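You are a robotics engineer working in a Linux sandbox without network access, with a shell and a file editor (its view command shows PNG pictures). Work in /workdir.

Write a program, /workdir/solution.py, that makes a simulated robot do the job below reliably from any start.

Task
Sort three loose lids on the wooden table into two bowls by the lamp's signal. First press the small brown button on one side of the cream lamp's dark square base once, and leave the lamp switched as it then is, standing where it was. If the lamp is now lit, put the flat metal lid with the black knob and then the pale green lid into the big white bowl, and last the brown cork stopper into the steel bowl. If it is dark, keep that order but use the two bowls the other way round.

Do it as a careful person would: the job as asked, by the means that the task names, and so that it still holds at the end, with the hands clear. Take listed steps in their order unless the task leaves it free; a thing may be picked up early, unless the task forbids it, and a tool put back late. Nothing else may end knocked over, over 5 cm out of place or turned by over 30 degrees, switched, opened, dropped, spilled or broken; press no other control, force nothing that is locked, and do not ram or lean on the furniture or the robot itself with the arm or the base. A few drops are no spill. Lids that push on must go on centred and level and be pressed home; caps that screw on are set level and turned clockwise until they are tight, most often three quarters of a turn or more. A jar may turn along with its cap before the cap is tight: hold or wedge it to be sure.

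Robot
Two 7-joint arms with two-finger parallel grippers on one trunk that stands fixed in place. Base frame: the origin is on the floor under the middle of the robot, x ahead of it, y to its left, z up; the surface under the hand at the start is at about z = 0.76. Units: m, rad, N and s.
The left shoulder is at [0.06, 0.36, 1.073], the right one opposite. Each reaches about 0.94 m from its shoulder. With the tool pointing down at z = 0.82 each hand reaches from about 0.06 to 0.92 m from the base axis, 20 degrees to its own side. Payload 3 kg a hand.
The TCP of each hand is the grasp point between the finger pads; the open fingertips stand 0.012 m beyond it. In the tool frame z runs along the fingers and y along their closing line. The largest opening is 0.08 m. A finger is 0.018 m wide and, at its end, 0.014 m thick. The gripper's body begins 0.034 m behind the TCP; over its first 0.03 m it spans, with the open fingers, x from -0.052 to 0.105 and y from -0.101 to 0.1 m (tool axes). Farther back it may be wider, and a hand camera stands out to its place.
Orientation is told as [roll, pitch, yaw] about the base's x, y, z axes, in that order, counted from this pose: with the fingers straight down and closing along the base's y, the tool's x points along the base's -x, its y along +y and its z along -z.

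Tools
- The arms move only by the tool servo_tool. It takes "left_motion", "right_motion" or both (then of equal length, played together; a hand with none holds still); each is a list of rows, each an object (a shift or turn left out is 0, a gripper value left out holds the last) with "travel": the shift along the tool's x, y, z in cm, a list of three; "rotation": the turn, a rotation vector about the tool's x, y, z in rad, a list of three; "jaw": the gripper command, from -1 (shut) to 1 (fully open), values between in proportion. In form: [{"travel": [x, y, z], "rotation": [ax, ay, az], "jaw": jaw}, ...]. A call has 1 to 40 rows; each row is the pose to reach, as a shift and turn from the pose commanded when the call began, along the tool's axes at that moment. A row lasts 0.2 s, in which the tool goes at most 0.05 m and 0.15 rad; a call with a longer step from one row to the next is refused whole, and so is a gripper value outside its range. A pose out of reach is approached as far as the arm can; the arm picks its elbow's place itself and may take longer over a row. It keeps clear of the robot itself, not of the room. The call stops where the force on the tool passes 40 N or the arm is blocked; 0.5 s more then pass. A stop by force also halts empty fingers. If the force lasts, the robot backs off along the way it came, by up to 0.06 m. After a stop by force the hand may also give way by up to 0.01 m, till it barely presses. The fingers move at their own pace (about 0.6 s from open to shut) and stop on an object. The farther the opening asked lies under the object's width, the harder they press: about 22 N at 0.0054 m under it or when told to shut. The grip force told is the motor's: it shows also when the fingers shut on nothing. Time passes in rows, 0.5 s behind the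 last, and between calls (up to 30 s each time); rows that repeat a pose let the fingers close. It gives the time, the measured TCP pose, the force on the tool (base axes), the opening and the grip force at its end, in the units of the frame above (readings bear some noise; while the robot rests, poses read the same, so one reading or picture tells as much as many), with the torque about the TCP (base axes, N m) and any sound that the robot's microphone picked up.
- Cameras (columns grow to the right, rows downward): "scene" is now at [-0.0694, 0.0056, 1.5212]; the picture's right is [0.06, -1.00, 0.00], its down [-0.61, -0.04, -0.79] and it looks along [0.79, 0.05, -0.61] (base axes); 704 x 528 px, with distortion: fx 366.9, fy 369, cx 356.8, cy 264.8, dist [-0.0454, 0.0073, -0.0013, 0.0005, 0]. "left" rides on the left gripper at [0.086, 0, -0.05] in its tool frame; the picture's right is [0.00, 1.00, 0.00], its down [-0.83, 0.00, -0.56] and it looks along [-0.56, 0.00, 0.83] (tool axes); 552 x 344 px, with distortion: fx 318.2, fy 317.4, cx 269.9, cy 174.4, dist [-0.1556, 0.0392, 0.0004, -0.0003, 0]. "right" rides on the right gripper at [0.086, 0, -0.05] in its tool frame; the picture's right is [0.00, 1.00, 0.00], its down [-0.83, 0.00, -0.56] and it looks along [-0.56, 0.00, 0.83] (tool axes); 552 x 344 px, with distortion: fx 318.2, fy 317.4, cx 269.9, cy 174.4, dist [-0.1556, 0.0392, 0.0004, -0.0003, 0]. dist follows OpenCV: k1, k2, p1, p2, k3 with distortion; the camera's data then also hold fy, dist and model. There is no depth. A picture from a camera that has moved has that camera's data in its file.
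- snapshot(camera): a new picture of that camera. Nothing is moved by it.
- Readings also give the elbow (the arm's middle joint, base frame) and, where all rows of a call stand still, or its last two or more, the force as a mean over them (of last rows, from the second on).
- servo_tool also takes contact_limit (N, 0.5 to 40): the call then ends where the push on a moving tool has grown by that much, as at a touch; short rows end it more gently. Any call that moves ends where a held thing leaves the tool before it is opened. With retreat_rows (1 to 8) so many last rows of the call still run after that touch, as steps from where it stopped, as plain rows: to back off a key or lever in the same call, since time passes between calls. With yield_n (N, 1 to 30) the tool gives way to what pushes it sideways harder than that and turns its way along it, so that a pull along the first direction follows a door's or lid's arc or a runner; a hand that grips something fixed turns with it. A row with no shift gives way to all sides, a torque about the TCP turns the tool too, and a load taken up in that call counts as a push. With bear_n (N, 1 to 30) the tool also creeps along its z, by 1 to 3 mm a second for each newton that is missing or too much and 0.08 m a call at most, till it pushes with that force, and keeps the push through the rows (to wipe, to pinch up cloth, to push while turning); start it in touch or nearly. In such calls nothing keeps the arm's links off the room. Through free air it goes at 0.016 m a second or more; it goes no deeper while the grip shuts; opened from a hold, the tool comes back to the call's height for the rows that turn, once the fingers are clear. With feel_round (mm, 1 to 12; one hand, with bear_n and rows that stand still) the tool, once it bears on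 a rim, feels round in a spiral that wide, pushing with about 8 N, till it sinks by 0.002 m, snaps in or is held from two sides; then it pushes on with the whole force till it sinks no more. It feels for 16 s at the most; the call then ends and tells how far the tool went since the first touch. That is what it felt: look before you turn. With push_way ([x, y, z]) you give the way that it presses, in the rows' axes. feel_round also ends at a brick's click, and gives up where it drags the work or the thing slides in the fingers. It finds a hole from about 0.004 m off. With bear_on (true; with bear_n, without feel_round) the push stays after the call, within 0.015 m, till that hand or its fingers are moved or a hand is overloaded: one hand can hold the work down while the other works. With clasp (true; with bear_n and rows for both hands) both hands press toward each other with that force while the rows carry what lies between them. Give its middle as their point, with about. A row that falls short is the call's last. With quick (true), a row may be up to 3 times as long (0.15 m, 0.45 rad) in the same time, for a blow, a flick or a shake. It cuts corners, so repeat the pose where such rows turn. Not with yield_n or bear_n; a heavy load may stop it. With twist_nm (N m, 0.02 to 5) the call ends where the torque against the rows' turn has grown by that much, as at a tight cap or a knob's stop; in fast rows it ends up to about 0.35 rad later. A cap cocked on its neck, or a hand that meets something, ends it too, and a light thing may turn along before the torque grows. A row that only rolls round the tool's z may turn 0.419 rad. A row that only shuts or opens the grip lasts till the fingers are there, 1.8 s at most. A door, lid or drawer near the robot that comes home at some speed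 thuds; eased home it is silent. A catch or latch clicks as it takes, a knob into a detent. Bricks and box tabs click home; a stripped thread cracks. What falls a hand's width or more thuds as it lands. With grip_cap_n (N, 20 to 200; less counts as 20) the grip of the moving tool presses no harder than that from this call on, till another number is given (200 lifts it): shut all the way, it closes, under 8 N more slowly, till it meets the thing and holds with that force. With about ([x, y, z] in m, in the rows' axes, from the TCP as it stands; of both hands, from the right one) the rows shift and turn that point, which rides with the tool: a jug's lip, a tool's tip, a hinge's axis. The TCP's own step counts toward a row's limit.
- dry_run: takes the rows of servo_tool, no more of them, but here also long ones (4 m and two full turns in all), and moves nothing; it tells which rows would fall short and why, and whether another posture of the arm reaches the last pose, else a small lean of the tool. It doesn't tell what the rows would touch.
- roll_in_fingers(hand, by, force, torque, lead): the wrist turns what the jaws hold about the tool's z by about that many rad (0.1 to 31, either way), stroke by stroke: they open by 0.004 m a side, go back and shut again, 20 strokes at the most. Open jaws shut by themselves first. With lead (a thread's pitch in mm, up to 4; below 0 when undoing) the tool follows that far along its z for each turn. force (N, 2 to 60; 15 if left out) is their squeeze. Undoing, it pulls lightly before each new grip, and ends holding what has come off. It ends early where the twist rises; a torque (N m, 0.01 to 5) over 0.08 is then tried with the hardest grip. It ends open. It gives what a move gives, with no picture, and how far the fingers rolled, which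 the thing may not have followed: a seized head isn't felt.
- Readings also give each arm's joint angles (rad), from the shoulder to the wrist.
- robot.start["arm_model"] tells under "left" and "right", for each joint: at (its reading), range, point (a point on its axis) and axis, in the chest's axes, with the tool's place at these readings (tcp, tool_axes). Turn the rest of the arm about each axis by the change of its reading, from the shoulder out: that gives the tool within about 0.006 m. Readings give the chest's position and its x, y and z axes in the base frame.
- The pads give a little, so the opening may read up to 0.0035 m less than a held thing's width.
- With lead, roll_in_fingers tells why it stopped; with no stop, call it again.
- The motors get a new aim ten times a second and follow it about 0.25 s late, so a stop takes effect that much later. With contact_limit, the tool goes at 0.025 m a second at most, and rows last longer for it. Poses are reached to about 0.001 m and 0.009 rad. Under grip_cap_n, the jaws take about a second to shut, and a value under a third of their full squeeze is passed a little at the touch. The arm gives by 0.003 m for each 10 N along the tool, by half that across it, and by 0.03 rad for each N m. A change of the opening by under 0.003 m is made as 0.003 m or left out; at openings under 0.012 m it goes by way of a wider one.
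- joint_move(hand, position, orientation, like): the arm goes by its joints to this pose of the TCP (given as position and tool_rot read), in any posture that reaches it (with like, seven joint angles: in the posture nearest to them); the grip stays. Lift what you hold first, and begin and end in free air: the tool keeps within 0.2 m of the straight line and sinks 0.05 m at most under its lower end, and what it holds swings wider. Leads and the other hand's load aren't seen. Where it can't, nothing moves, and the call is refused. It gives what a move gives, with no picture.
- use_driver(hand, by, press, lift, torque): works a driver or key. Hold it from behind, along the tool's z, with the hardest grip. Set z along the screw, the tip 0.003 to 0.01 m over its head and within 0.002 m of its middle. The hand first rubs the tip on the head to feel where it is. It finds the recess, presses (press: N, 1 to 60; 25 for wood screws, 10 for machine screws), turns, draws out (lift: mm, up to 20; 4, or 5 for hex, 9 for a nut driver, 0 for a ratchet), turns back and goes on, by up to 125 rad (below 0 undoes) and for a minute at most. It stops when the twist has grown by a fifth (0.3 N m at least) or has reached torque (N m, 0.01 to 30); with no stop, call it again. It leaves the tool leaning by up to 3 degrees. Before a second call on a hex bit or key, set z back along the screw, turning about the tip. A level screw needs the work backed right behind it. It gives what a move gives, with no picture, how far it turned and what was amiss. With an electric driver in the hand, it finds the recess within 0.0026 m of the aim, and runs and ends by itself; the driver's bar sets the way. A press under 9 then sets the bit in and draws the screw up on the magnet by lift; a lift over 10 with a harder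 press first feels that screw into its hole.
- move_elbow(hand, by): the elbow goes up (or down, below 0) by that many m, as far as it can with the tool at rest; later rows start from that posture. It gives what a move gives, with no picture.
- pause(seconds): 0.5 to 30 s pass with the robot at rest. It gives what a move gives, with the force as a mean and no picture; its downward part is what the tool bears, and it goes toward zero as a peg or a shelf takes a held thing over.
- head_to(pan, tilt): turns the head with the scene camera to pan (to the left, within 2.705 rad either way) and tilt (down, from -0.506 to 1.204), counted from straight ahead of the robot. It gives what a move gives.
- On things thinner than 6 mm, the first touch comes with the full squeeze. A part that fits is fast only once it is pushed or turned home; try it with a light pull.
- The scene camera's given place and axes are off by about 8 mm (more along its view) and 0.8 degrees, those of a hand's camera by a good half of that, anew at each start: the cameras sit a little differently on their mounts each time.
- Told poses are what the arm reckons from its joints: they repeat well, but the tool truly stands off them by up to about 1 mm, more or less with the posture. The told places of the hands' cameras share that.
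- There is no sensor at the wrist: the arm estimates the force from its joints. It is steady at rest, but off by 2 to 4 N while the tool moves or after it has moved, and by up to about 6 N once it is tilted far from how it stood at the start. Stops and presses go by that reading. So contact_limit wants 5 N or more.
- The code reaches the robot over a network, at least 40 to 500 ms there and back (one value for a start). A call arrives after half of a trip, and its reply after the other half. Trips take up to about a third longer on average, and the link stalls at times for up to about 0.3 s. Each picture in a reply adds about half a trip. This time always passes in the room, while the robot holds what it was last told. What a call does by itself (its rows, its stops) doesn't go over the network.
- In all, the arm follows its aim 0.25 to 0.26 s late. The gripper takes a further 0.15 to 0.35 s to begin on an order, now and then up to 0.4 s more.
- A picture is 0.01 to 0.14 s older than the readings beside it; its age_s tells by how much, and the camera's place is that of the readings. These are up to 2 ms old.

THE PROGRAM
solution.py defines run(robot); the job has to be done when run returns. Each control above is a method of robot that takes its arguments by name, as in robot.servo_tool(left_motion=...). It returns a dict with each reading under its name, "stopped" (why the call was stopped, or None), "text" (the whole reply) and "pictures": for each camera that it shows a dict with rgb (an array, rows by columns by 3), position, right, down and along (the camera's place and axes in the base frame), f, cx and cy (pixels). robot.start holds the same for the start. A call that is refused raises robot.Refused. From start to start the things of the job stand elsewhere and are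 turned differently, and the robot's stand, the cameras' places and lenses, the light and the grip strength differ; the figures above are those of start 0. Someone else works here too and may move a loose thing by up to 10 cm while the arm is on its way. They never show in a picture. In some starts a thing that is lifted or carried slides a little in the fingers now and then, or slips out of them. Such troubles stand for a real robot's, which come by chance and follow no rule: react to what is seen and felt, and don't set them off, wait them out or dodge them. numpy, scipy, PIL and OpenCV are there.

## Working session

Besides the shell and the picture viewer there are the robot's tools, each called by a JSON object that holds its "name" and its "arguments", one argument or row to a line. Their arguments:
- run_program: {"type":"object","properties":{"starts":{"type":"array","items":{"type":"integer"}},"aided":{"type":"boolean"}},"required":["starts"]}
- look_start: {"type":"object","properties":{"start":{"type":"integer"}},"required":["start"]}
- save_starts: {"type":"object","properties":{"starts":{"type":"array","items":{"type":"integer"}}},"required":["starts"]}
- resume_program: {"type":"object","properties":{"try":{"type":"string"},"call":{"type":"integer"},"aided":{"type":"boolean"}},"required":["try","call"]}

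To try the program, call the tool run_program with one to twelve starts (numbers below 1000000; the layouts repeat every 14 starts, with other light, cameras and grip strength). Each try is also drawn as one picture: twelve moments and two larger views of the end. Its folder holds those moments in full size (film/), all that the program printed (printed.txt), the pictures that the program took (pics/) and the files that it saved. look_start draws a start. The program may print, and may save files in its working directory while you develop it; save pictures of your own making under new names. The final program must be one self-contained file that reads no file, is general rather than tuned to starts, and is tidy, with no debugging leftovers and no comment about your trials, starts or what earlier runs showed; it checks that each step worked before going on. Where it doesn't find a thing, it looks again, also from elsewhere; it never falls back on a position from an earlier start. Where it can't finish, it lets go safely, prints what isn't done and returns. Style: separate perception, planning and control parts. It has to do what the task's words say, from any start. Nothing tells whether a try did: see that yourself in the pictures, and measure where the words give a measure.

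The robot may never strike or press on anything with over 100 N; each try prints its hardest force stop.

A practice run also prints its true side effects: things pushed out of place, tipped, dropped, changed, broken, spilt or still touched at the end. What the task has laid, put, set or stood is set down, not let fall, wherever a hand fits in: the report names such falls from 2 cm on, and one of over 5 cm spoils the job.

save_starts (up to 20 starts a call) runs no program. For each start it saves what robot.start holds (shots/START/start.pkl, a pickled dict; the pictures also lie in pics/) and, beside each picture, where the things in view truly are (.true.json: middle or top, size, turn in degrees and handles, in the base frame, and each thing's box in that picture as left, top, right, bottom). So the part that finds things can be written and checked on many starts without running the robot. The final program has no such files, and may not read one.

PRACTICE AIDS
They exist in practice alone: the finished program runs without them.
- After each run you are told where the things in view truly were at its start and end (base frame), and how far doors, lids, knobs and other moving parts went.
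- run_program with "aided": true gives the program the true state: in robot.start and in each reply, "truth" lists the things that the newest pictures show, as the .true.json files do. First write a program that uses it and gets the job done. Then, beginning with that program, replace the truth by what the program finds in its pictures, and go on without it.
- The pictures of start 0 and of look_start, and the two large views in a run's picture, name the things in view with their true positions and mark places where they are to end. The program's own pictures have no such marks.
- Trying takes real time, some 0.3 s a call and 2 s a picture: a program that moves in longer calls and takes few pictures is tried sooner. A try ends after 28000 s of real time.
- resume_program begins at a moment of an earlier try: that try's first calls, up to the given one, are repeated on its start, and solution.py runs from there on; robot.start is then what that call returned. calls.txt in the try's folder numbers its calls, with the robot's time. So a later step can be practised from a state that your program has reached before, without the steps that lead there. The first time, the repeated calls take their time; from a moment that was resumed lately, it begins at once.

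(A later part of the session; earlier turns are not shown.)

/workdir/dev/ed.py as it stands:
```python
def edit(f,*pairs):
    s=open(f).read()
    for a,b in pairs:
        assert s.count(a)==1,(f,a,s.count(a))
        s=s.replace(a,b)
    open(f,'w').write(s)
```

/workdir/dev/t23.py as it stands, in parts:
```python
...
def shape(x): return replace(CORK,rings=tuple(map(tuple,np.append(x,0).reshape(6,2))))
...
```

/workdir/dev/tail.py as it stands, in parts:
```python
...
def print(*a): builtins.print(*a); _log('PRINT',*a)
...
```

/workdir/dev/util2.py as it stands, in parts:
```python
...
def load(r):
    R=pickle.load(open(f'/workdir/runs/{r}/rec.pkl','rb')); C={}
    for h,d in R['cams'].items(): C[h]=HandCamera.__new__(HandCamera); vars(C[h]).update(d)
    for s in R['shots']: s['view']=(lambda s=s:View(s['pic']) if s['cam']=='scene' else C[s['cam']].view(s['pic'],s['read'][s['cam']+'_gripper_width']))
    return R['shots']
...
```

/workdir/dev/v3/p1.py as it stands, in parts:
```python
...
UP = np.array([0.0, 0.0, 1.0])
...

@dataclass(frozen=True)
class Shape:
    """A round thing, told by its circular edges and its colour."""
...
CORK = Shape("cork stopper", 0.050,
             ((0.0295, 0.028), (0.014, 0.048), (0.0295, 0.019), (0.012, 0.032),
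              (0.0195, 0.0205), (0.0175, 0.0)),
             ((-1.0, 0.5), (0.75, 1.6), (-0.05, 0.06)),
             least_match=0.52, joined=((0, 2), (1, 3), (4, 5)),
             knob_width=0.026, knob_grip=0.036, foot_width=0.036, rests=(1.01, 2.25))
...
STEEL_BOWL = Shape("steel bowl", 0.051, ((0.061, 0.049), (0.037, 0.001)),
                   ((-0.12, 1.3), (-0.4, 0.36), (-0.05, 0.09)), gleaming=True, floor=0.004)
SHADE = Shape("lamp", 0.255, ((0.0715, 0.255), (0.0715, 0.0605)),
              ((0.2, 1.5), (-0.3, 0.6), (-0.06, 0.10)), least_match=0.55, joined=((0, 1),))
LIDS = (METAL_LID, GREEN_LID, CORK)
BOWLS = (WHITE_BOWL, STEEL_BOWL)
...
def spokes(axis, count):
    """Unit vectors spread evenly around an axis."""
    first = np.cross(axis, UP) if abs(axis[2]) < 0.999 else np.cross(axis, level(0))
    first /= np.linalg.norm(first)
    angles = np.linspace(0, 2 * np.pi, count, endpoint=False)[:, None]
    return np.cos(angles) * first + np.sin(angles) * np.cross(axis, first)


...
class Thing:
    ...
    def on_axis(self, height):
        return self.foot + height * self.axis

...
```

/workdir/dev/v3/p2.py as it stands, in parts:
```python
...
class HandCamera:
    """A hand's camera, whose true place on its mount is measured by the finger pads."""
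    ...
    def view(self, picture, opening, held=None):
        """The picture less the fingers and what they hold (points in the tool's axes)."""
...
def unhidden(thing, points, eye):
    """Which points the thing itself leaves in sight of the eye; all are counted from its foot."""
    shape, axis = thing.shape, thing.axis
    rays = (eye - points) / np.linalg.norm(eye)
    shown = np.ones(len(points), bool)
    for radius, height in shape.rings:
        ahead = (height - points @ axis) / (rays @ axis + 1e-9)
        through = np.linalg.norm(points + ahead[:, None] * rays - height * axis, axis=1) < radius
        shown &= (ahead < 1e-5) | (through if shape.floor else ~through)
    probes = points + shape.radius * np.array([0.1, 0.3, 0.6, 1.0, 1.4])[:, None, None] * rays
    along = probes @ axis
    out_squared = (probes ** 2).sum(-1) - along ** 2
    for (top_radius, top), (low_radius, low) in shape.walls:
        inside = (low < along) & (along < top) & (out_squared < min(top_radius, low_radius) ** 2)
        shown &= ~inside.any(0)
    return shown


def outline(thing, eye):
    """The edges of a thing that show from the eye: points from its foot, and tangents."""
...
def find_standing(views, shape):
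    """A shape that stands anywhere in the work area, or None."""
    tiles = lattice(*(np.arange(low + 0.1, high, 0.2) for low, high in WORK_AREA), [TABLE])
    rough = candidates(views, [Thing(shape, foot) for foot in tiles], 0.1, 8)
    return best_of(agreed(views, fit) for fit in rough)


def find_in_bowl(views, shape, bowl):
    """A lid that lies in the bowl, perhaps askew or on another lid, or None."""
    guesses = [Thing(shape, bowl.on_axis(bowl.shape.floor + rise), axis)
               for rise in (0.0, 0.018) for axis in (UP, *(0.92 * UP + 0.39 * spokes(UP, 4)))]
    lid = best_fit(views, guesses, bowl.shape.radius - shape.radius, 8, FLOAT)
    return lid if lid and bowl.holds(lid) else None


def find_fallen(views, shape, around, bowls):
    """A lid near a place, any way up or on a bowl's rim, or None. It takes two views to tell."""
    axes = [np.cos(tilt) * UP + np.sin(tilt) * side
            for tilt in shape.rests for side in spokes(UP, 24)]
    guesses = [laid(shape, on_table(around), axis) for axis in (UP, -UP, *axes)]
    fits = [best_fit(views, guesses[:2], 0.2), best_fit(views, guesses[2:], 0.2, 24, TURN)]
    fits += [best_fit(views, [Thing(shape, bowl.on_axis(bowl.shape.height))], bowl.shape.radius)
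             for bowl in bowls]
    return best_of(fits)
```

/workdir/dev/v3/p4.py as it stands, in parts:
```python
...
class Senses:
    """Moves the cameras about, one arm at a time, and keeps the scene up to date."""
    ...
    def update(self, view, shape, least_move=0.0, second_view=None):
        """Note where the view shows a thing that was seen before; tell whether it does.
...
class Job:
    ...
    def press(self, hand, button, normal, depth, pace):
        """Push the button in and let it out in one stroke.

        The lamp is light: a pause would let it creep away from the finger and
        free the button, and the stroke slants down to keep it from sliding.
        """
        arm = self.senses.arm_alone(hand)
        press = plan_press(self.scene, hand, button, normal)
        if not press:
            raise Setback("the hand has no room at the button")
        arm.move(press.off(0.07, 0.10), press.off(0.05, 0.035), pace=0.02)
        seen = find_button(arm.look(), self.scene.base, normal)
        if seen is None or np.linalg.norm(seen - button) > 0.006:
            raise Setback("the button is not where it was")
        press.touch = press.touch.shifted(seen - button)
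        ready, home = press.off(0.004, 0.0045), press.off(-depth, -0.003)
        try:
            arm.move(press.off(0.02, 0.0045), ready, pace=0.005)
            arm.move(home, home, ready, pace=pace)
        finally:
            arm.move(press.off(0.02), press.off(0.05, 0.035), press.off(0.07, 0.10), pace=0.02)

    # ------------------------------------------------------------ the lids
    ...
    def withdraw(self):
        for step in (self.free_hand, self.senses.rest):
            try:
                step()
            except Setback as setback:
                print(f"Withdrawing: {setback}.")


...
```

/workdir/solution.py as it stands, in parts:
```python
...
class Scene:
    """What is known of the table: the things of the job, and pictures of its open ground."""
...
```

{"name": "run_program", "arguments": {
  "starts": [74,75,76,77,78,79,80,81,82,83,84,85]
}}

```text
start 74: the program crashed; ended at 223 s after 95 calls; force stops 0; side effects: none; picture: runs/024_start74/film.png
truly, at the start (base frame, m): night lamp button middle [0.642, 0.24, 0.782], slid to -0.0 (shut 0.0, open 0.002); phin lid middle [0.574, -0.143, 0.769], turned -171.0 degrees; noodle bowl middle [0.617, 0.026, 0.796], turned 110.0 degrees; teapot lid middle [0.679, -0.213, 0.777], turned -5.0 degrees; flask cork middle [0.751, -0.485, 0.785], turned -56.0 degrees; steel weighing bowl middle [0.87, -0.3, 0.786], turned 3.0 degrees; rechargeable night lamp middle [0.72, 0.28, 0.887], turned -90.0 degrees
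truly, at the end (base frame, m): phin lid middle [0.617, 0.025, 0.773], turned -171.0 degrees; noodle bowl middle [0.617, 0.026, 0.796], turned 110.0 degrees; teapot lid middle [0.618, 0.026, 0.799], turned 16.0 degrees; flask cork middle [0.87, -0.3, 0.789], turned -54.0 degrees; steel weighing bowl middle [0.87, -0.3, 0.786], turned 3.0 degrees
truly, parts that move: night lamp button slides from 0 (shut) to 2 (open) mm: -0 at the start, -0 to -0 on the way, -0 at the end; sealer arm turns from 0 (shut) to 20 (open) degrees: -0 at the start, -0 to -0 on the way, -0 at the end; citrus press lever turns from 0 (shut) to 80 (open) degrees: 0 at the start, 0 to 0 on the way, 0 at the end; packing scale tare button slides from 0 (shut) to 2 (open) mm: -0 at the start, -0 to -0 on the way, -0 at the end; calculator clear key slides from 0 (shut) to 2 (open) mm: -0 at the start, -0 to -0 on the way, -0 at the end; calculator one key slides from 0 (shut) to 2 (open) mm: -0 at the start, -0 to -0 on the way, -0 at the end; ice shaver crank turns from 0 (shut) to 360 (open) degrees: -0 at the start, -0 to -0 on the way, -0 at the end
 lit.
The metal lid is in the white bowl.
The green lid is in the white bowl.
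Traceback (most recent call last):
  File "solution.py", line 1553, in run
    job.do()
    ~~~~~~^^
  File "solution.py", line 1365, in do
    self.put_into(shape, bowl)
    ~~~~~~~~~~~~~^^^^^^^^^^^^^
  File "solution.py", line 1414, in put_into
    if not self.senses.locate(shape, may_have_toppled=shape in self.upset):
           ~~~~~~~~~~~~~~~~~~^^^^^^^^^^^^^^^^^^^^^^^^^^^^^^^^^^^^^^^^^^^^^
  File "solution.py", line 1295, in locate
    if (first or not may_have_toppled) and self.update(view, shape, second_view=first):
                                           ~~~~~~~~~~~^^^^^^^^^^^^^^^^^^^^^^^^^^^^^^^^
  File "solution.py", line 1280, in update
    new = next(filter(None, (find_in_bowl([view], shape, bowl) for bowl in bowls)), None)
  File "solution.py", line 1280, in <genexpr>
    new = next(filter(None, (find_in_bowl([view], shape, bowl) for bowl in bowls)), None)
                             ~~~~~~~~~~~~^^^^^^^^^^^^^^^^^^^^^
  File "solution.py", line 567, in find_in_bowl
    lid = best_fit(views, guesses, bowl.shape.radius - shape.radius, 8, FLOAT)
  File "solution.py", line 532, in best_fit
    return best_of(fit for fit in candidates(views, guesses, reach, count, freedom)
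                                  ~~~~~~~~~~^^^^^^^^^^^^^^^^^^^^^^^^^^^^^^^^^^^^^^^
  File "solution.py", line 513, in candidates
    scores = edge_match(useful, guess, shifts, 0.05)
  File "solution.py", line 450, in edge_match
    share, seen = view.edge_support(thing.foot + shifts, *outline(thing, view.position), blur,
                  ~~~~~~~~~~~~~~~~~^^^^^^^^^^^^^^^^^^^^^^^^^^^^^^^^^^^^^^^^^^^^^^^^^^^^^^^^^^^
  File "solution.py", line 327, in edge_support
    found = sample(self.edges(blur), self.focal * x + self.centre[0],
  File "solution.py", line 218, in sample
    values = cv2.remap(image, np.float32(np.atleast_2d(u)), np.float32(np.atleast_2d(v)),
cv2.error: OpenCV(4.12.0) /io/opencv/modules/imgproc/src/imgwarp.cpp:1703: error: (-215:Assertion failed) !_map1.empty() in function 'remap'

start 75: the program crashed; ended at 189 s after 74 calls; force stops 0; side effects: none; picture: runs/024_start75/film.png
truly, at the start (base frame, m): night lamp button middle [0.642, 0.19, 0.782], slid to -0.0 (shut 0.0, open 0.002); phin lid middle [0.568, -0.096, 0.769], turned -81.0 degrees; noodle bowl middle [0.72, 0.02, 0.796], turned 0.0 degrees; teapot lid middle [0.699, -0.234, 0.777], turned -82.0 degrees; flask cork middle [0.815, -0.471, 0.785], turned -105.0 degrees; steel weighing bowl middle [0.87, -0.35, 0.786], turned 3.0 degrees
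truly, at the end (base frame, m): phin lid middle [0.72, 0.02, 0.773], turned -55.0 degrees; noodle bowl middle [0.72, 0.02, 0.796], turned 0.0 degrees; teapot lid middle [0.719, 0.021, 0.799], turned -38.0 degrees; flask cork middle [0.815, -0.471, 0.785], turned -105.0 degrees; steel weighing bowl middle [0.87, -0.35, 0.786], turned 3.0 degrees
truly, parts that move: night lamp button slides from 0 (shut) to 2 (open) mm: -0 at the start, -0 to -0 on the way, -0 at the end; citrus press lever turns from 0 (shut) to 80 (open) degrees: 0 at the start, 0 to 0 on the way, 0 at the end; sealer arm turns from 0 (shut) to 20 (open) degrees: -0 at the start, -0 to -0 on the way, -0 at the end
The lamp is now lit.
The metal lid is in the white bowl.
The green lid is in the white bowl.
Traceback (most recent call last):
  File "solution.py", line 1553, in run
    job.do()
    ~~~~~~^^
  File "solution.py", line 1365, in do
    self.put_into(shape, bowl)
    ~~~~~~~~~~~~~^^^^^^^^^^^^^
  File "solution.py", line 1410, in put_into
    if not self.scene.contents(things[bowl]) and not self.senses.locate(bowl):
                                                     ~~~~~~~~~~~~~~~~~~^^^^^^
  File "solution.py", line 1294, in locate
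    self.update(view, other, least_move=0.02)
    ~~~~~~~~~~~^^^^^^^^^^^^^^^^^^^^^^^^^^^^^^
  File "solution.py", line 1280, in update
    new = next(filter(None, (find_in_bowl([view], shape, bowl) for bowl in bowls)), None)
  File "solution.py", line 1280, in <genexpr>
    new = next(filter(None, (find_in_bowl([view], shape, bowl) for bowl in bowls)), None)
                             ~~~~~~~~~~~~^^^^^^^^^^^^^^^^^^^^^
  File "solution.py", line 567, in find_in_bowl
    lid = best_fit(views, guesses, bowl.shape.radius - shape.radius, 8, FLOAT)
  File "solution.py", line 532, in best_fit
    return best_of(fit for fit in candidates(views, guesses, reach, count, freedom)
                                  ~~~~~~~~~~^^^^^^^^^^^^^^^^^^^^^^^^^^^^^^^^^^^^^^^
  File "solution.py", line 513, in candidates
    scores = edge_match(useful, guess, shifts, 0.05)
  File "solution.py", line 450, in edge_match
    share, seen = view.edge_support(thing.foot + shifts, *outline(thing, view.position), blur,
                  ~~~~~~~~~~~~~~~~~^^^^^^^^^^^^^^^^^^^^^^^^^^^^^^^^^^^^^^^^^^^^^^^^^^^^^^^^^^^
  File "solution.py", line 327, in edge_support
    found = sample(self.edges(blur), self.focal * x + self.centre[0],
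  File "solution.py", line 218, in sample
    values = cv2.remap(image, np.float32(np.atleast_2d(u)), np.float32(np.atleast_2d(v)),
cv2.error: OpenCV(4.12.0) /io/opencv/modules/imgproc/src/imgwarp.cpp:1703: error: (-215:Assertion failed) !_map1.empty() in function 'remap'

start 76: the program ran to its end; ended at 239 s after 94 calls; force stops 0; side effects: none; picture: runs/024_start76/film.png
truly, at the start (base frame, m): night lamp button middle [0.642, 0.19, 0.782], slid to -0.0 (shut 0.0, open 0.002); phin lid middle [0.687, -0.122, 0.769], turned 85.0 degrees; noodle bowl middle [0.72, 0.02, 0.796], turned 0.0 degrees; teapot lid middle [0.73, -0.338, 0.777], turned 88.0 degrees; flask cork middle [0.711, -0.584, 0.785], turned -70.0 degrees; steel weighing bowl middle [0.81, -0.453, 0.786], turned 179.0 degrees; rechargeable night lamp middle [0.72, 0.23, 0.887], turned -90.0 degrees
truly, at the end (base frame, m): phin lid middle [0.721, 0.021, 0.773], turned 94.0 degrees; noodle bowl middle [0.72, 0.02, 0.796], turned 0.0 degrees; teapot lid middle [0.72, 0.022, 0.799], turned 164.0 degrees; flask cork middle [0.811, -0.45, 0.789], turned -70.0 degrees; steel weighing bowl middle [0.81, -0.453, 0.786], turned 179.0 degrees
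truly, parts that move: night lamp button slides from 0 (shut) to 2 (open) mm: -0 at the start, -0 to -0 on the way, -0 at the end; citrus press lever turns from 0 (shut) to 80 (open) degrees: 0 at the start, 0 to 0 on the way, 0 at the end; sealer arm turns from 0 (shut) to 20 (open) degrees: -0 at the start, -0 to -0 on the way, -0 at the end; calculator clear key slides from 0 (shut) to 2 (open) mm: -0 at the start, -0 to -0 on the way, -0 at the end; packing scale tare button slides from 0 (shut) to 2 (open) mm: -0 at the start, -0 to -0 on the way, -0 at the end; calculator one key slides from 0 (shut) to 2 (open) mm: -0 at the start, -0 to -0 on the way, -0 at the end; calculator four key slides from 0 (shut) to 2 (open) mm: -0 at the start, -0 to -0 on the way, -0 at the end; calculator zero key slides from 0 (shut) to 2 (open) mm: -0 at the start, -0 to -0 on the way, -0 at the end
The lamp is now lit.
The metal lid is in the white bowl.
The green lid is in the white bowl.
The cork stopper is in the steel bowl.
The job is done.

start 77: the program crashed; ended at 209 s after 94 calls; force stops 0; side effects: none; picture: runs/024_start77/film.png
truly, at the start (base frame, m): night lamp button middle [0.642, 0.24, 0.782], slid to -0.0 (shut 0.0, open 0.002); phin lid middle [0.65, -0.078, 0.769], turned -113.0 degrees; noodle bowl middle [0.72, 0.07, 0.796], turned 0.0 degrees; teapot lid middle [0.708, -0.196, 0.777], turned -113.0 degrees; flask cork middle [0.743, -0.33, 0.785], turned -5.0 degrees; steel weighing bowl middle [0.87, -0.3, 0.786], turned 3.0 degrees; rechargeable night lamp middle [0.72, 0.28, 0.887], turned -90.0 degrees
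truly, at the end (base frame, m): phin lid middle [0.721, 0.071, 0.773], turned -113.0 degrees; noodle bowl middle [0.72, 0.07, 0.796], turned 0.0 degrees; teapot lid middle [0.721, 0.072, 0.799], turned -46.0 degrees; flask cork middle [0.871, -0.3, 0.789], turned -3.0 degrees; steel weighing bowl middle [0.87, -0.3, 0.786], turned 3.0 degrees
truly, parts that move: night lamp button slides from 0 (shut) to 2 (open) mm: -0 at the start, -0 to -0 on the way, -0 at the end; citrus press lever turns from 0 (shut) to 80 (open) degrees: 0 at the start, 0 to 0 on the way, 0 at the end; sealer arm turns from 0 (shut) to 20 (open) degrees: -0 at the start, -0 to -0 on the way, -0 at the end; sealer time dial turns from 0 (shut) to 180 (open) degrees: 0 at the start, 0 to 0 on the way, 0 at the end
 lit.
The metal lid is in the white bowl.
The green lid is in the white bowl.
Traceback (most recent call last):
  File "solution.py", line 1553, in run
    job.do()
    ~~~~~~^^
  File "solution.py", line 1365, in do
    self.put_into(shape, bowl)
    ~~~~~~~~~~~~~^^^^^^^^^^^^^
  File "solution.py", line 1414, in put_into
    if not self.senses.locate(shape, may_have_toppled=shape in self.upset):
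           ~~~~~~~~~~~~~~~~~~^^^^^^^^^^^^^^^^^^^^^^^^^^^^^^^^^^^^^^^^^^^^^
  File "solution.py", line 1295, in locate
    if (first or not may_have_toppled) and self.update(view, shape, second_view=first):
                                           ~~~~~~~~~~~^^^^^^^^^^^^^^^^^^^^^^^^^^^^^^^^
  File "solution.py", line 1280, in update
    new = next(filter(None, (find_in_bowl([view], shape, bowl) for bowl in bowls)), None)
  File "solution.py", line 1280, in <genexpr>
    new = next(filter(None, (find_in_bowl([view], shape, bowl) for bowl in bowls)), None)
                             ~~~~~~~~~~~~^^^^^^^^^^^^^^^^^^^^^
  File "solution.py", line 567, in find_in_bowl
    lid = best_fit(views, guesses, bowl.shape.radius - shape.radius, 8, FLOAT)
  File "solution.py", line 532, in best_fit
    return best_of(fit for fit in candidates(views, guesses, reach, count, freedom)
                                  ~~~~~~~~~~^^^^^^^^^^^^^^^^^^^^^^^^^^^^^^^^^^^^^^^
  File "solution.py", line 513, in candidates
    scores = edge_match(useful, guess, shifts, 0.05)
  File "solution.py", line 450, in edge_match
    share, seen = view.edge_support(thing.foot + shifts, *outline(thing, view.position), blur,
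                  ~~~~~~~~~~~~~~~~~^^^^^^^^^^^^^^^^^^^^^^^^^^^^^^^^^^^^^^^^^^^^^^^^^^^^^^^^^^^
  File "solution.py", line 327, in edge_support
    found = sample(self.edges(blur), self.focal * x + self.centre[0],
  File "solution.py", line 218, in sample
    values = cv2.remap(image, np.float32(np.atleast_2d(u)), np.float32(np.atleast_2d(v)),
cv2.error: OpenCV(4.12.0) /io/opencv/modules/imgproc/src/imgwarp.cpp:1703: error: (-215:Assertion failed) !_map1.empty() in function 'remap'

start 78: the program ran to its end; ended at 223 s after 94 calls; force stops 0; side effects: none; picture: runs/024_start78/film.png
truly, at the start (base frame, m): night lamp button middle [0.642, 0.24, 0.782], slid to -0.0 (shut 0.0, open 0.002); phin lid middle [0.582, -0.103, 0.769], turned 67.0 degrees; noodle bowl middle [0.72, 0.07, 0.796], turned 0.0 degrees; teapot lid middle [0.719, -0.149, 0.777], turned -20.0 degrees; flask cork middle [0.745, -0.477, 0.785], turned -135.0 degrees; steel weighing bowl middle [0.87, -0.3, 0.786], turned 3.0 degrees; rechargeable night lamp middle [0.72, 0.28, 0.887], turned -90.0 degrees
truly, at the end (base frame, m): phin lid middle [0.72, 0.071, 0.773], turned 157.0 degrees; noodle bowl middle [0.72, 0.07, 0.796], turned 0.0 degrees; teapot lid middle [0.719, 0.071, 0.799], turned 20.0 degrees; flask cork middle [0.87, -0.3, 0.789], turned -121.0 degrees; steel weighing bowl middle [0.87, -0.3, 0.786], turned 3.0 degrees
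truly, parts that move: night lamp button slides from 0 (shut) to 2 (open) mm: -0 at the start, -0 to -0 on the way, -0 at the end; citrus press lever turns from 0 (shut) to 80 (open) degrees: 0 at the start, 0 to 0 on the way, 0 at the end; sealer arm turns from 0 (shut) to 20 (open) degrees: -0 at the start, -0 to -0 on the way, -0 at the end; packing scale tare button slides from 0 (shut) to 2 (open) mm: -0 at the start, -0 to -0 on the way, -0 at the end; calculator clear key slides from 0 (shut) to 2 (open) mm: -0 at the start, -0 to -0 on the way, -0 at the end; sealer time dial turns from 0 (shut) to 180 (open) degrees: 0 at the start, 0 to 0 on the way, 0 at the end
The lamp is now lit.
The metal lid is in the white bowl.
The green lid is in the white bowl.
The cork stopper is in the steel bowl.
The job is done.

start 79: the program crashed; ended at 239 s after 94 calls; force stops 0; side effects: none; picture: runs/024_start79/film.png
truly, at the start (base frame, m): night lamp button middle [0.642, 0.19, 0.782], slid to -0.0 (shut 0.0, open 0.002); phin lid middle [0.556, -0.098, 0.769], turned -94.0 degrees; noodle bowl middle [0.72, 0.02, 0.796], turned 0.0 degrees; teapot lid middle [0.68, -0.243, 0.777], turned 3.0 degrees; flask cork middle [0.63, -0.44, 0.785], turned 92.0 degrees; steel weighing bowl middle [0.87, -0.35, 0.786], turned 3.0 degrees; rechargeable night lamp middle [0.72, 0.23, 0.887], turned -90.0 degrees; stone pestle middle [0.89, 0.092, 0.778], turned 4.0 degrees; stone mortar middle [0.9, 0.2, 0.8], turned 0.0 degrees; juice glass middle [0.86, -0.07, 0.81], turned 11.0 degrees
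truly, at the end (base frame, m): night lamp button middle [0.643, 0.19, 0.782], slid to -0.0 (shut 0.0, open 0.002); phin lid middle [0.72, 0.019, 0.773], turned -44.0 degrees; noodle bowl middle [0.72, 0.02, 0.796], turned 0.0 degrees; teapot lid middle [0.72, 0.02, 0.799], turned 47.0 degrees; flask cork middle [0.871, -0.349, 0.789], turned 88.0 degrees; steel weighing bowl middle [0.87, -0.35, 0.786], turned 3.0 degrees
truly, parts that move: night lamp button slides from 0 (shut) to 2 (open) mm: -0 at the start, -0 to -0 on the way, -0 at the end; citrus press lever turns from 0 (shut) to 80 (open) degrees: 0 at the start, 0 to 0 on the way, 0 at the end; sealer arm turns from 0 (shut) to 20 (open) degrees: -0 at the start, -0 to -0 on the way, -0 at the end; sealer time dial turns from 0 (shut) to 180 (open) degrees: 0 at the start, 0 to 0 on the way, 0 at the end
 lit.
The metal lid is in the white bowl.
The green lid is in the white bowl.
Traceback (most recent call last):
  File "solution.py", line 1553, in run
    job.do()
    ~~~~~~^^
  File "solution.py", line 1365, in do
    self.put_into(shape, bowl)
    ~~~~~~~~~~~~~^^^^^^^^^^^^^
  File "solution.py", line 1414, in put_into
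    if not self.senses.locate(shape, may_have_toppled=shape in self.upset):
           ~~~~~~~~~~~~~~~~~~^^^^^^^^^^^^^^^^^^^^^^^^^^^^^^^^^^^^^^^^^^^^^
  File "solution.py", line 1295, in locate
    if (first or not may_have_toppled) and self.update(view, shape, second_view=first):
                                           ~~~~~~~~~~~^^^^^^^^^^^^^^^^^^^^^^^^^^^^^^^^
  File "solution.py", line 1280, in update
    new = next(filter(None, (find_in_bowl([view], shape, bowl) for bowl in bowls)), None)
  File "solution.py", line 1280, in <genexpr>
    new = next(filter(None, (find_in_bowl([view], shape, bowl) for bowl in bowls)), None)
                             ~~~~~~~~~~~~^^^^^^^^^^^^^^^^^^^^^
  File "solution.py", line 567, in find_in_bowl
    lid = best_fit(views, guesses, bowl.shape.radius - shape.radius, 8, FLOAT)
  File "solution.py", line 532, in best_fit
    return best_of(fit for fit in candidates(views, guesses, reach, count, freedom)
                                  ~~~~~~~~~~^^^^^^^^^^^^^^^^^^^^^^^^^^^^^^^^^^^^^^^
  File "solution.py", line 513, in candidates
    scores = edge_match(useful, guess, shifts, 0.05)
  File "solution.py", line 450, in edge_match
    share, seen = view.edge_support(thing.foot + shifts, *outline(thing, view.position), blur,
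                  ~~~~~~~~~~~~~~~~~^^^^^^^^^^^^^^^^^^^^^^^^^^^^^^^^^^^^^^^^^^^^^^^^^^^^^^^^^^^
  File "solution.py", line 327, in edge_support
    found = sample(self.edges(blur), self.focal * x + self.centre[0],
  File "solution.py", line 218, in sample
    values = cv2.remap(image, np.float32(np.atleast_2d(u)), np.float32(np.atleast_2d(v)),
cv2.error: OpenCV(4.12.0) /io/opencv/modules/imgproc/src/imgwarp.cpp:1703: error: (-215:Assertion failed) !_map1.empty() in function 'remap'

start 80: the program ran to its end; ended at 215 s after 94 calls; force stops 0; side effects: none; picture: runs/024_start80/film.png
truly, at the start (base frame, m): night lamp button middle [0.642, 0.29, 0.782], slid to -0.0 (shut 0.0, open 0.002); phin lid middle [0.581, -0.022, 0.769], turned -4.0 degrees; noodle bowl middle [0.72, 0.12, 0.796], turned 0.0 degrees; teapot lid middle [0.679, -0.143, 0.777], turned -154.0 degrees; flask cork middle [0.618, -0.248, 0.785], turned 96.0 degrees; steel weighing bowl middle [0.87, -0.25, 0.786], turned 3.0 degrees; rechargeable night lamp middle [0.72, 0.33, 0.887], turned -90.0 degrees; juice glass middle [0.86, 0.03, 0.81], turned 11.0 degrees; stone pestle middle [0.89, 0.192, 0.778], turned 4.0 degrees; stone mortar middle [0.9, 0.3, 0.8], turned 0.0 degrees
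truly, at the end (base frame, m): phin lid middle [0.721, 0.12, 0.773], turned 24.0 degrees; noodle bowl middle [0.72, 0.12, 0.796], turned 0.0 degrees; teapot lid middle [0.721, 0.121, 0.799], turned -125.0 degrees; flask cork middle [0.871, -0.25, 0.789], turned 105.0 degrees; steel weighing bowl middle [0.87, -0.25, 0.786], turned 3.0 degrees
truly, parts that move: night lamp button slides from 0 (shut) to 2 (open) mm: -0 at the start, -0 to -0 on the way, -0 at the end; citrus press lever turns from 0 (shut) to 80 (open) degrees: 0 at the start, 0 to 0 on the way, 0 at the end; sealer arm turns from 0 (shut) to 20 (open) degrees: -0 at the start, -0 to -0 on the way, -0 at the end; ice shaver crank turns from 0 (shut) to 360 (open) degrees: -0 at the start, -0 to -0 on the way, -0 at the end
The lamp is now lit.
The metal lid is in the white bowl.
The green lid is in the white bowl.
The cork stopper is in the steel bowl.
The job is done.

start 81: the program crashed; ended at 229 s after 94 calls; force stops 0; side effects: none; picture: runs/024_start81/film.png
truly, at the start (base frame, m): night lamp button middle [0.642, 0.24, 0.782], slid to -0.0 (shut 0.0, open 0.002); phin lid middle [0.591, -0.146, 0.769], turned 148.0 degrees; noodle bowl middle [0.627, 0.033, 0.796], turned 87.0 degrees; teapot lid middle [0.702, -0.197, 0.777], turned -110.0 degrees; flask cork middle [0.75, -0.502, 0.785], turned -58.0 degrees; steel weighing bowl middle [0.87, -0.3, 0.786], turned 3.0 degrees; rechargeable night lamp middle [0.72, 0.28, 0.887], turned -90.0 degrees; stone pestle middle [0.89, 0.142, 0.778], turned 4.0 degrees; juice glass middle [0.86, -0.02, 0.81], turned 11.0 degrees; stone mortar middle [0.9, 0.25, 0.8], turned 0.0 degrees
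truly, at the end (base frame, m): phin lid middle [0.628, 0.033, 0.773], turned 77.0 degrees; noodle bowl middle [0.627, 0.033, 0.796], turned 87.0 degrees; teapot lid middle [0.628, 0.034, 0.799], turned -90.0 degrees; flask cork middle [0.871, -0.301, 0.789], turned -55.0 degrees; steel weighing bowl middle [0.87, -0.3, 0.786], turned 3.0 degrees
truly, parts that move: night lamp button slides from 0 (shut) to 2 (open) mm: -0 at the start, -0 to -0 on the way, -0 at the end; citrus press lever turns from 0 (shut) to 80 (open) degrees: 0 at the start, 0 to 0 on the way, 0 at the end; sealer arm turns from 0 (shut) to 20 (open) degrees: -0 at the start, -0 to -0 on the way, -0 at the end; packing scale tare button slides from 0 (shut) to 2 (open) mm: -0 at the start, -0 to -0 on the way, -0 at the end; calculator clear key slides from 0 (shut) to 2 (open) mm: -0 at the start, -0 to -0 on the way, -0 at the end; calculator one key slides from 0 (shut) to 2 (open) mm: -0 at the start, -0 to -0 on the way, -0 at the end; ice shaver crank turns from 0 (shut) to 360 (open) degrees: -0 at the start, -0 to -0 on the way, -0 at the end
 lit.
The metal lid is in the white bowl.
The green lid is in the white bowl.
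Traceback (most recent call last):
  File "solution.py", line 1553, in run
    job.do()
    ~~~~~~^^
  File "solution.py", line 1365, in do
    self.put_into(shape, bowl)
    ~~~~~~~~~~~~~^^^^^^^^^^^^^
  File "solution.py", line 1414, in put_into
    if not self.senses.locate(shape, may_have_toppled=shape in self.upset):
           ~~~~~~~~~~~~~~~~~~^^^^^^^^^^^^^^^^^^^^^^^^^^^^^^^^^^^^^^^^^^^^^
  File "solution.py", line 1295, in locate
    if (first or not may_have_toppled) and self.update(view, shape, second_view=first):
                                           ~~~~~~~~~~~^^^^^^^^^^^^^^^^^^^^^^^^^^^^^^^^
  File "solution.py", line 1280, in update
    new = next(filter(None, (find_in_bowl([view], shape, bowl) for bowl in bowls)), None)
  File "solution.py", line 1280, in <genexpr>
    new = next(filter(None, (find_in_bowl([view], shape, bowl) for bowl in bowls)), None)
                             ~~~~~~~~~~~~^^^^^^^^^^^^^^^^^^^^^
  File "solution.py", line 567, in find_in_bowl
    lid = best_fit(views, guesses, bowl.shape.radius - shape.radius, 8, FLOAT)
  File "solution.py", line 532, in best_fit
    return best_of(fit for fit in candidates(views, guesses, reach, count, freedom)
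                                  ~~~~~~~~~~^^^^^^^^^^^^^^^^^^^^^^^^^^^^^^^^^^^^^^^
  File "solution.py", line 513, in candidates
    scores = edge_match(useful, guess, shifts, 0.05)
  File "solution.py", line 450, in edge_match
    share, seen = view.edge_support(thing.foot + shifts, *outline(thing, view.position), blur,
                  ~~~~~~~~~~~~~~~~~^^^^^^^^^^^^^^^^^^^^^^^^^^^^^^^^^^^^^^^^^^^^^^^^^^^^^^^^^^^
  File "solution.py", line 327, in edge_support
    found = sample(self.edges(blur), self.focal * x + self.centre[0],
  File "solution.py", line 218, in sample
    values = cv2.remap(image, np.float32(np.atleast_2d(u)), np.float32(np.atleast_2d(v)),
cv2.error: OpenCV(4.12.0) /io/opencv/modules/imgproc/src/imgwarp.cpp:1703: error: (-215:Assertion failed) !_map1.empty() in function 'remap'

start 82: the program crashed; ended at 233 s after 94 calls; force stops 0; side effects: none; picture: runs/024_start82/film.png
truly, at the start (base frame, m): night lamp button middle [0.642, 0.24, 0.782], slid to -0.0 (shut 0.0, open 0.002); phin lid middle [0.572, -0.16, 0.769], turned -86.0 degrees; noodle bowl middle [0.72, 0.07, 0.796], turned 0.0 degrees; teapot lid middle [0.71, -0.205, 0.777], turned -95.0 degrees; flask cork middle [0.655, -0.314, 0.785], turned -77.0 degrees; steel weighing bowl middle [0.793, -0.357, 0.786], turned 6.0 degrees; rechargeable night lamp middle [0.72, 0.28, 0.887], turned -90.0 degrees
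truly, at the end (base frame, m): phin lid middle [0.721, 0.071, 0.773], turned 20.0 degrees; noodle bowl middle [0.72, 0.07, 0.796], turned 0.0 degrees; teapot lid middle [0.72, 0.07, 0.799], turned -39.0 degrees; flask cork middle [0.795, -0.358, 0.789], turned -81.0 degrees; steel weighing bowl middle [0.793, -0.357, 0.786], turned 5.0 degrees
truly, parts that move: night lamp button slides from 0 (shut) to 2 (open) mm: -0 at the start, -0 to -0 on the way, -0 at the end; citrus press lever turns from 0 (shut) to 80 (open) degrees: 0 at the start, 0 to 0 on the way, 0 at the end; sealer arm turns from 0 (shut) to 20 (open) degrees: -0 at the start, -0 to -0 on the way, -0 at the end
 lit.
The metal lid is in the white bowl.
The green lid is in the white bowl.
Traceback (most recent call last):
  File "solution.py", line 1553, in run
    job.do()
    ~~~~~~^^
  File "solution.py", line 1365, in do
    self.put_into(shape, bowl)
    ~~~~~~~~~~~~~^^^^^^^^^^^^^
  File "solution.py", line 1414, in put_into
    if not self.senses.locate(shape, may_have_toppled=shape in self.upset):
           ~~~~~~~~~~~~~~~~~~^^^^^^^^^^^^^^^^^^^^^^^^^^^^^^^^^^^^^^^^^^^^^
  File "solution.py", line 1295, in locate
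    if (first or not may_have_toppled) and self.update(view, shape, second_view=first):
                                           ~~~~~~~~~~~^^^^^^^^^^^^^^^^^^^^^^^^^^^^^^^^
  File "solution.py", line 1280, in update
    new = next(filter(None, (find_in_bowl([view], shape, bowl) for bowl in bowls)), None)
  File "solution.py", line 1280, in <genexpr>
    new = next(filter(None, (find_in_bowl([view], shape, bowl) for bowl in bowls)), None)
                             ~~~~~~~~~~~~^^^^^^^^^^^^^^^^^^^^^
  File "solution.py", line 567, in find_in_bowl
    lid = best_fit(views, guesses, bowl.shape.radius - shape.radius, 8, FLOAT)
  File "solution.py", line 532, in best_fit
    return best_of(fit for fit in candidates(views, guesses, reach, count, freedom)
                                  ~~~~~~~~~~^^^^^^^^^^^^^^^^^^^^^^^^^^^^^^^^^^^^^^^
  File "solution.py", line 513, in candidates
    scores = edge_match(useful, guess, shifts, 0.05)
  File "solution.py", line 450, in edge_match
    share, seen = view.edge_support(thing.foot + shifts, *outline(thing, view.position), blur,
                  ~~~~~~~~~~~~~~~~~^^^^^^^^^^^^^^^^^^^^^^^^^^^^^^^^^^^^^^^^^^^^^^^^^^^^^^^^^^^
  File "solution.py", line 327, in edge_support
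    found = sample(self.edges(blur), self.focal * x + self.centre[0],
  File "solution.py", line 218, in sample
    values = cv2.remap(image, np.float32(np.atleast_2d(u)), np.float32(np.atleast_2d(v)),
cv2.error: OpenCV(4.12.0) /io/opencv/modules/imgproc/src/imgwarp.cpp:1703: error: (-215:Assertion failed) !_map1.empty() in function 'remap'

start 83: the program ran to its end; ended at 222 s after 94 calls; force stops 0; side effects: none; picture: runs/024_start83/film.png
truly, at the start (base frame, m): night lamp button middle [0.692, 0.24, 0.782], slid to -0.0 (shut 0.0, open 0.002); phin lid middle [0.611, -0.13, 0.769], turned -13.0 degrees; noodle bowl middle [0.77, 0.07, 0.796], turned 0.0 degrees; teapot lid middle [0.688, -0.234, 0.777], turned -84.0 degrees; flask cork middle [0.886, -0.452, 0.785], turned -106.0 degrees; steel weighing bowl middle [0.92, -0.3, 0.786], turned 3.0 degrees; rechargeable night lamp middle [0.77, 0.28, 0.887], turned -90.0 degrees; juice glass middle [0.91, -0.02, 0.81], turned 11.0 degrees; stone pestle middle [0.94, 0.142, 0.778], turned 4.0 degrees; stone mortar middle [0.95, 0.25, 0.8], turned 0.0 degrees
truly, at the end (base frame, m): phin lid middle [0.771, 0.07, 0.773], turned 91.0 degrees; noodle bowl middle [0.77, 0.07, 0.796], turned 0.0 degrees; teapot lid middle [0.771, 0.07, 0.799], turned -16.0 degrees; flask cork middle [0.92, -0.299, 0.789], turned -132.0 degrees; steel weighing bowl middle [0.92, -0.3, 0.786], turned 3.0 degrees
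truly, parts that move: night lamp button slides from 0 (shut) to 2 (open) mm: -0 at the start, -0 to -0 on the way, -0 at the end; citrus press lever turns from 0 (shut) to 80 (open) degrees: 0 at the start, 0 to 0 on the way, 0 at the end; sealer arm turns from 0 (shut) to 20 (open) degrees: -0 at the start, -0 to -0 on the way, -0 at the end; packing scale tare button slides from 0 (shut) to 2 (open) mm: -0 at the start, -0 to -0 on the way, -0 at the end; ice shaver crank turns from 0 (shut) to 360 (open) degrees: -0 at the start, -0 to -0 on the way, -0 at the end
The lamp is now lit.
The metal lid is in the white bowl.
The green lid is in the white bowl.
The cork stopper is in the steel bowl.
The job is done.

start 84: the program ran to its end; ended at 255 s after 103 calls; force stops 0; side effects: none; picture: runs/024_start84/film.png
truly, at the start (base frame, m): night lamp button middle [0.692, 0.29, 0.782], slid to -0.0 (shut 0.0, open 0.002); phin lid middle [0.688, -0.057, 0.769], turned 82.0 degrees; noodle bowl middle [0.738, 0.13, 0.796], turned -95.0 degrees; teapot lid middle [0.772, -0.156, 0.777], turned -96.0 degrees; flask cork middle [0.67, -0.419, 0.785], turned -96.0 degrees; steel weighing bowl middle [0.92, -0.25, 0.786], turned 3.0 degrees; rechargeable night lamp middle [0.77, 0.33, 0.887], turned -90.0 degrees
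truly, at the end (base frame, m): night lamp button middle [0.695, 0.29, 0.782], slid to -0.0 (shut 0.0, open 0.002); phin lid middle [0.74, 0.131, 0.773], turned 86.0 degrees; noodle bowl middle [0.738, 0.13, 0.796], turned -95.0 degrees; teapot lid middle [0.741, 0.132, 0.799], turned -76.0 degrees; flask cork middle [0.92, -0.25, 0.789], turned -23.0 degrees; steel weighing bowl middle [0.92, -0.25, 0.786], turned 3.0 degrees
truly, parts that move: night lamp button slides from 0 (shut) to 2 (open) mm: -0 at the start, -0 to -0 on the way, -0 at the end; citrus press lever turns from 0 (shut) to 80 (open) degrees: 0 at the start, 0 to 0 on the way, 0 at the end; sealer arm turns from 0 (shut) to 20 (open) degrees: -0 at the start, -0 to -0 on the way, -0 at the end
The lamp is now lit.
Moving the metal lid: it is no longer where it was.
The metal lid is in the white bowl.
The green lid is in the white bowl.
The cork stopper is in the steel bowl.
The job is done.

start 85: the program ran to its end; ended at 221 s after 102 calls; force stops 0; side effects: none; picture: runs/024_start85/film.png
truly, at the start (base frame, m): night lamp button middle [0.692, 0.39, 0.782], slid to -0.0 (shut 0.0, open 0.002); phin lid middle [0.617, -0.014, 0.769], turned 64.0 degrees; noodle bowl middle [0.77, 0.22, 0.796], turned 0.0 degrees; teapot lid middle [0.735, -0.051, 0.777], turned 62.0 degrees; flask cork middle [0.667, -0.382, 0.785], turned 111.0 degrees; steel weighing bowl middle [0.92, -0.15, 0.786], turned 3.0 degrees; rechargeable night lamp middle [0.77, 0.43, 0.887], turned -90.0 degrees; stone pestle middle [0.94, 0.292, 0.778], turned 4.0 degrees; lime half middle [0.907, -0.023, 0.774], turned -11.0 degrees; juice glass middle [0.91, 0.13, 0.81], turned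 11.0 degrees; stone mortar middle [0.95, 0.4, 0.8], turned 0.0 degrees
truly, at the end (base frame, m): night lamp button middle [0.694, 0.39, 0.782], slid to -0.0 (shut 0.0, open 0.002); noodle bowl middle [0.77, 0.22, 0.796], turned 0.0 degrees; teapot lid middle [0.757, 0.22, 0.796], turned 115.0 degrees; flask cork middle [0.929, -0.147, 0.789], turned -173.0 degrees; steel weighing bowl middle [0.92, -0.15, 0.786], turned 3.0 degrees
truly, parts that move: night lamp button slides from 0 (shut) to 2 (open) mm: -0 at the start, -0 to -0 on the way, -0 at the end; citrus press lever turns from 0 (shut) to 80 (open) degrees: 0 at the start, 0 to 0 on the way, 0 at the end; sealer arm turns from 0 (shut) to 20 (open) degrees: -0 at the start, -0 to -0 on the way, -0 at the end; calculator clear key slides from 0 (shut) to 2 (open) mm: -0 at the start, -0 to -0 on the way, -0 at the end; calculator one key slides from 0 (shut) to 2 (open) mm: -0 at the start, -0 to -0 on the way, -0 at the end; calculator zero key slides from 0 (shut) to 2 (open) mm: -0 at the start, -0 to -0 on the way, -0 at the end; calculator four key slides from 0 (shut) to 2 (open) mm: -0 at the start, -0 to -0 on the way, -0 at the end; sealer time dial turns from 0 (shut) to 180 (open) degrees: 0 at the start, 0 to 0 on the way, 0 at the end
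The lamp is now lit.
Moving the metal lid: it is no longer where it was.
The metal lid is in the white bowl.
The green lid is in the white bowl.
The cork stopper is in the steel bowl.
The job is done.
```

```bash
cd /workdir/dev; cat > t24.py <<'E'
from util2 import *
rng=np.random.default_rng(0)
for sh in LIDS+BOWLS+(SHADE,):
    out=[]
    for scale in (1.0,np.hypot(0.92,0.39)):
        n=[]
        for _ in range(1500):
            a=rng.normal(size=3) if sh in LIDS else UP; e=rng.normal(size=3); e[2]=abs(e[2])
            n.append(len(outline(Thing(sh,np.zeros(3),scale*a/np.linalg.norm(a)),e/np.linalg.norm(e)*rng.uniform(0.1,0.6)+sh.height*UP)[0]))
        out.append(min(n))
    print(sh.name,'fewest outline points with unit axis, short axis:',out)
E
python3 t24.py; python3 - <<'E'
from ed import edit
edit('p2.py',
('''    guesses = [Thing(shape, bowl.on_axis(bowl.shape.floor + rise), axis)
               for rise in (0.0, 0.018) for axis in (UP, *(0.92 * UP + 0.39 * spokes(UP, 4)))]
''','''    guesses = [Thing(shape, bowl.on_axis(bowl.shape.floor + rise), axis)
               for rise in (0.0, 0.018) for axis in (UP, *tilted(0.4, 4))]
'''),
('''    axes = [np.cos(tilt) * UP + np.sin(tilt) * side
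            for tilt in shape.rests for side in spokes(UP, 24)]
''','''    axes = [axis for tilt in shape.rests for axis in tilted(tilt, 24)]
'''),
('''        ahead = (height - points @ axis) / (rays @ axis + 1e-9)
''','''        rise = height - points @ axis
        ahead = rise / (rays @ axis + 1e-9)
'''),
('(ahead < 1e-5) | (through','(abs(rise) < 2e-4) | (ahead < 0) | (through'))
edit('p1.py',('''@dataclass
class Thing:''','''def tilted(tilt, count):
    """Unit vectors at this angle from the vertical, spread evenly around it."""
    return np.cos(tilt) * UP + np.sin(tilt) * spokes(UP, count)


@dataclass
class Thing:'''))
edit('p4.py',('''    finally:
        job.withdraw()
    print("Not done: " + "; ".join(job.to_do) + "." if job.to_do else "The job is done.")''','''    finally:
        job.withdraw()
        print("Not done: " + "; ".join(job.to_do) + "." if job.to_do else "The job is done.")'''))
E
echo after; python3 t24.py | cut -d: -f2 | tr '\n' ' '
cat > t25.py <<'E'
"""Replay recorded runs through the whole program: same replies, new code."""
import sys,pickle,warnings,multiprocessing as mp,re,glob
warnings.simplefilter('error')
exec(open('/workdir/solution.py').read())
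cv2.setNumThreads(1)
def one(r):
    R=pickle.load(open(r+'/rec.pkl','rb')); C={}
    for h,d in R['cams'].items(): C[h]=HandCamera.__new__(HandCamera); vars(C[h]).update(d)
    s=Senses.__new__(Senses); s.scene=Scene(); V=lambda x:C[x['cam']].view(x['pic'],x['read'][x['cam']+'_gripper_width'])
    sv=[V(x) for x in R['shots'] if x['tag'].startswith('survey')][:4]
    for sh in BOWLS+LIDS: s.scene.things[sh]=find_standing(sv,sh)
    for x in R['shots']:
        if 'looks_at' in x['tag']:
            v=V(x)
            for sh in BOWLS+LIDS: s.update(v,sh,0.02)
    s.scene.things[CORK]=Thing(CORK,s.scene.things[STEEL_BOWL].foot); ok=s.update(v,CORK); c=s.scene.things[CORK]
    return f"{r[-2:]}:{ok},{c.score:.2f},{np.degrees(np.arccos(min(1,c.axis[2]))):.0f}"
warnings.simplefilter('ignore',ResourceWarning); warnings.simplefilter('ignore',DeprecationWarning)
print(*mp.Pool(2).map(one,sorted(glob.glob(f'/workdir/runs/{sys.argv[1]}_*'))))
E
echo; ./build.sh; python3 t25.py 023 2>&1 | tail -5; awk 'length>100{print FILENAME": "FNR": "length}' ../solution.py
```

```text
metal lid fewest outline points with unit axis, short axis: [48, 9]
green lid fewest outline points with unit axis, short axis: [48, 1]
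cork stopper fewest outline points with unit axis, short axis: [58, 0]
white bowl fewest outline points with unit axis, short axis: [48, 26]
steel bowl fewest outline points with unit axis, short axis: [48, 24]
lamp fewest outline points with unit axis, short axis: [48, 0]
after
 [48, 48]  [48, 48]  [58, 58]  [48, 48]  [48, 48]  [48, 0] 
1563 ../solution.py
Traceback (most recent call last):
  File "/workdir/dev/t25.py", line 4, in <module>
    exec(open('/workdir/solution.py').read())
ResourceWarning: unclosed file <_io.TextIOWrapper name='/workdir/solution.py' mode='r' encoding='UTF-8'>
62:True,1.13,1 63:True,1.13,2 64:True,1.15,3 65:True,0.58,32 66:True,1.11,1 67:True,1.14,1 68:True,1.11,2 69:True,1.08,2 70:True,1.09,1 71:True,1.11,3 72:True,1.13,2 73:True,1.13,3
```

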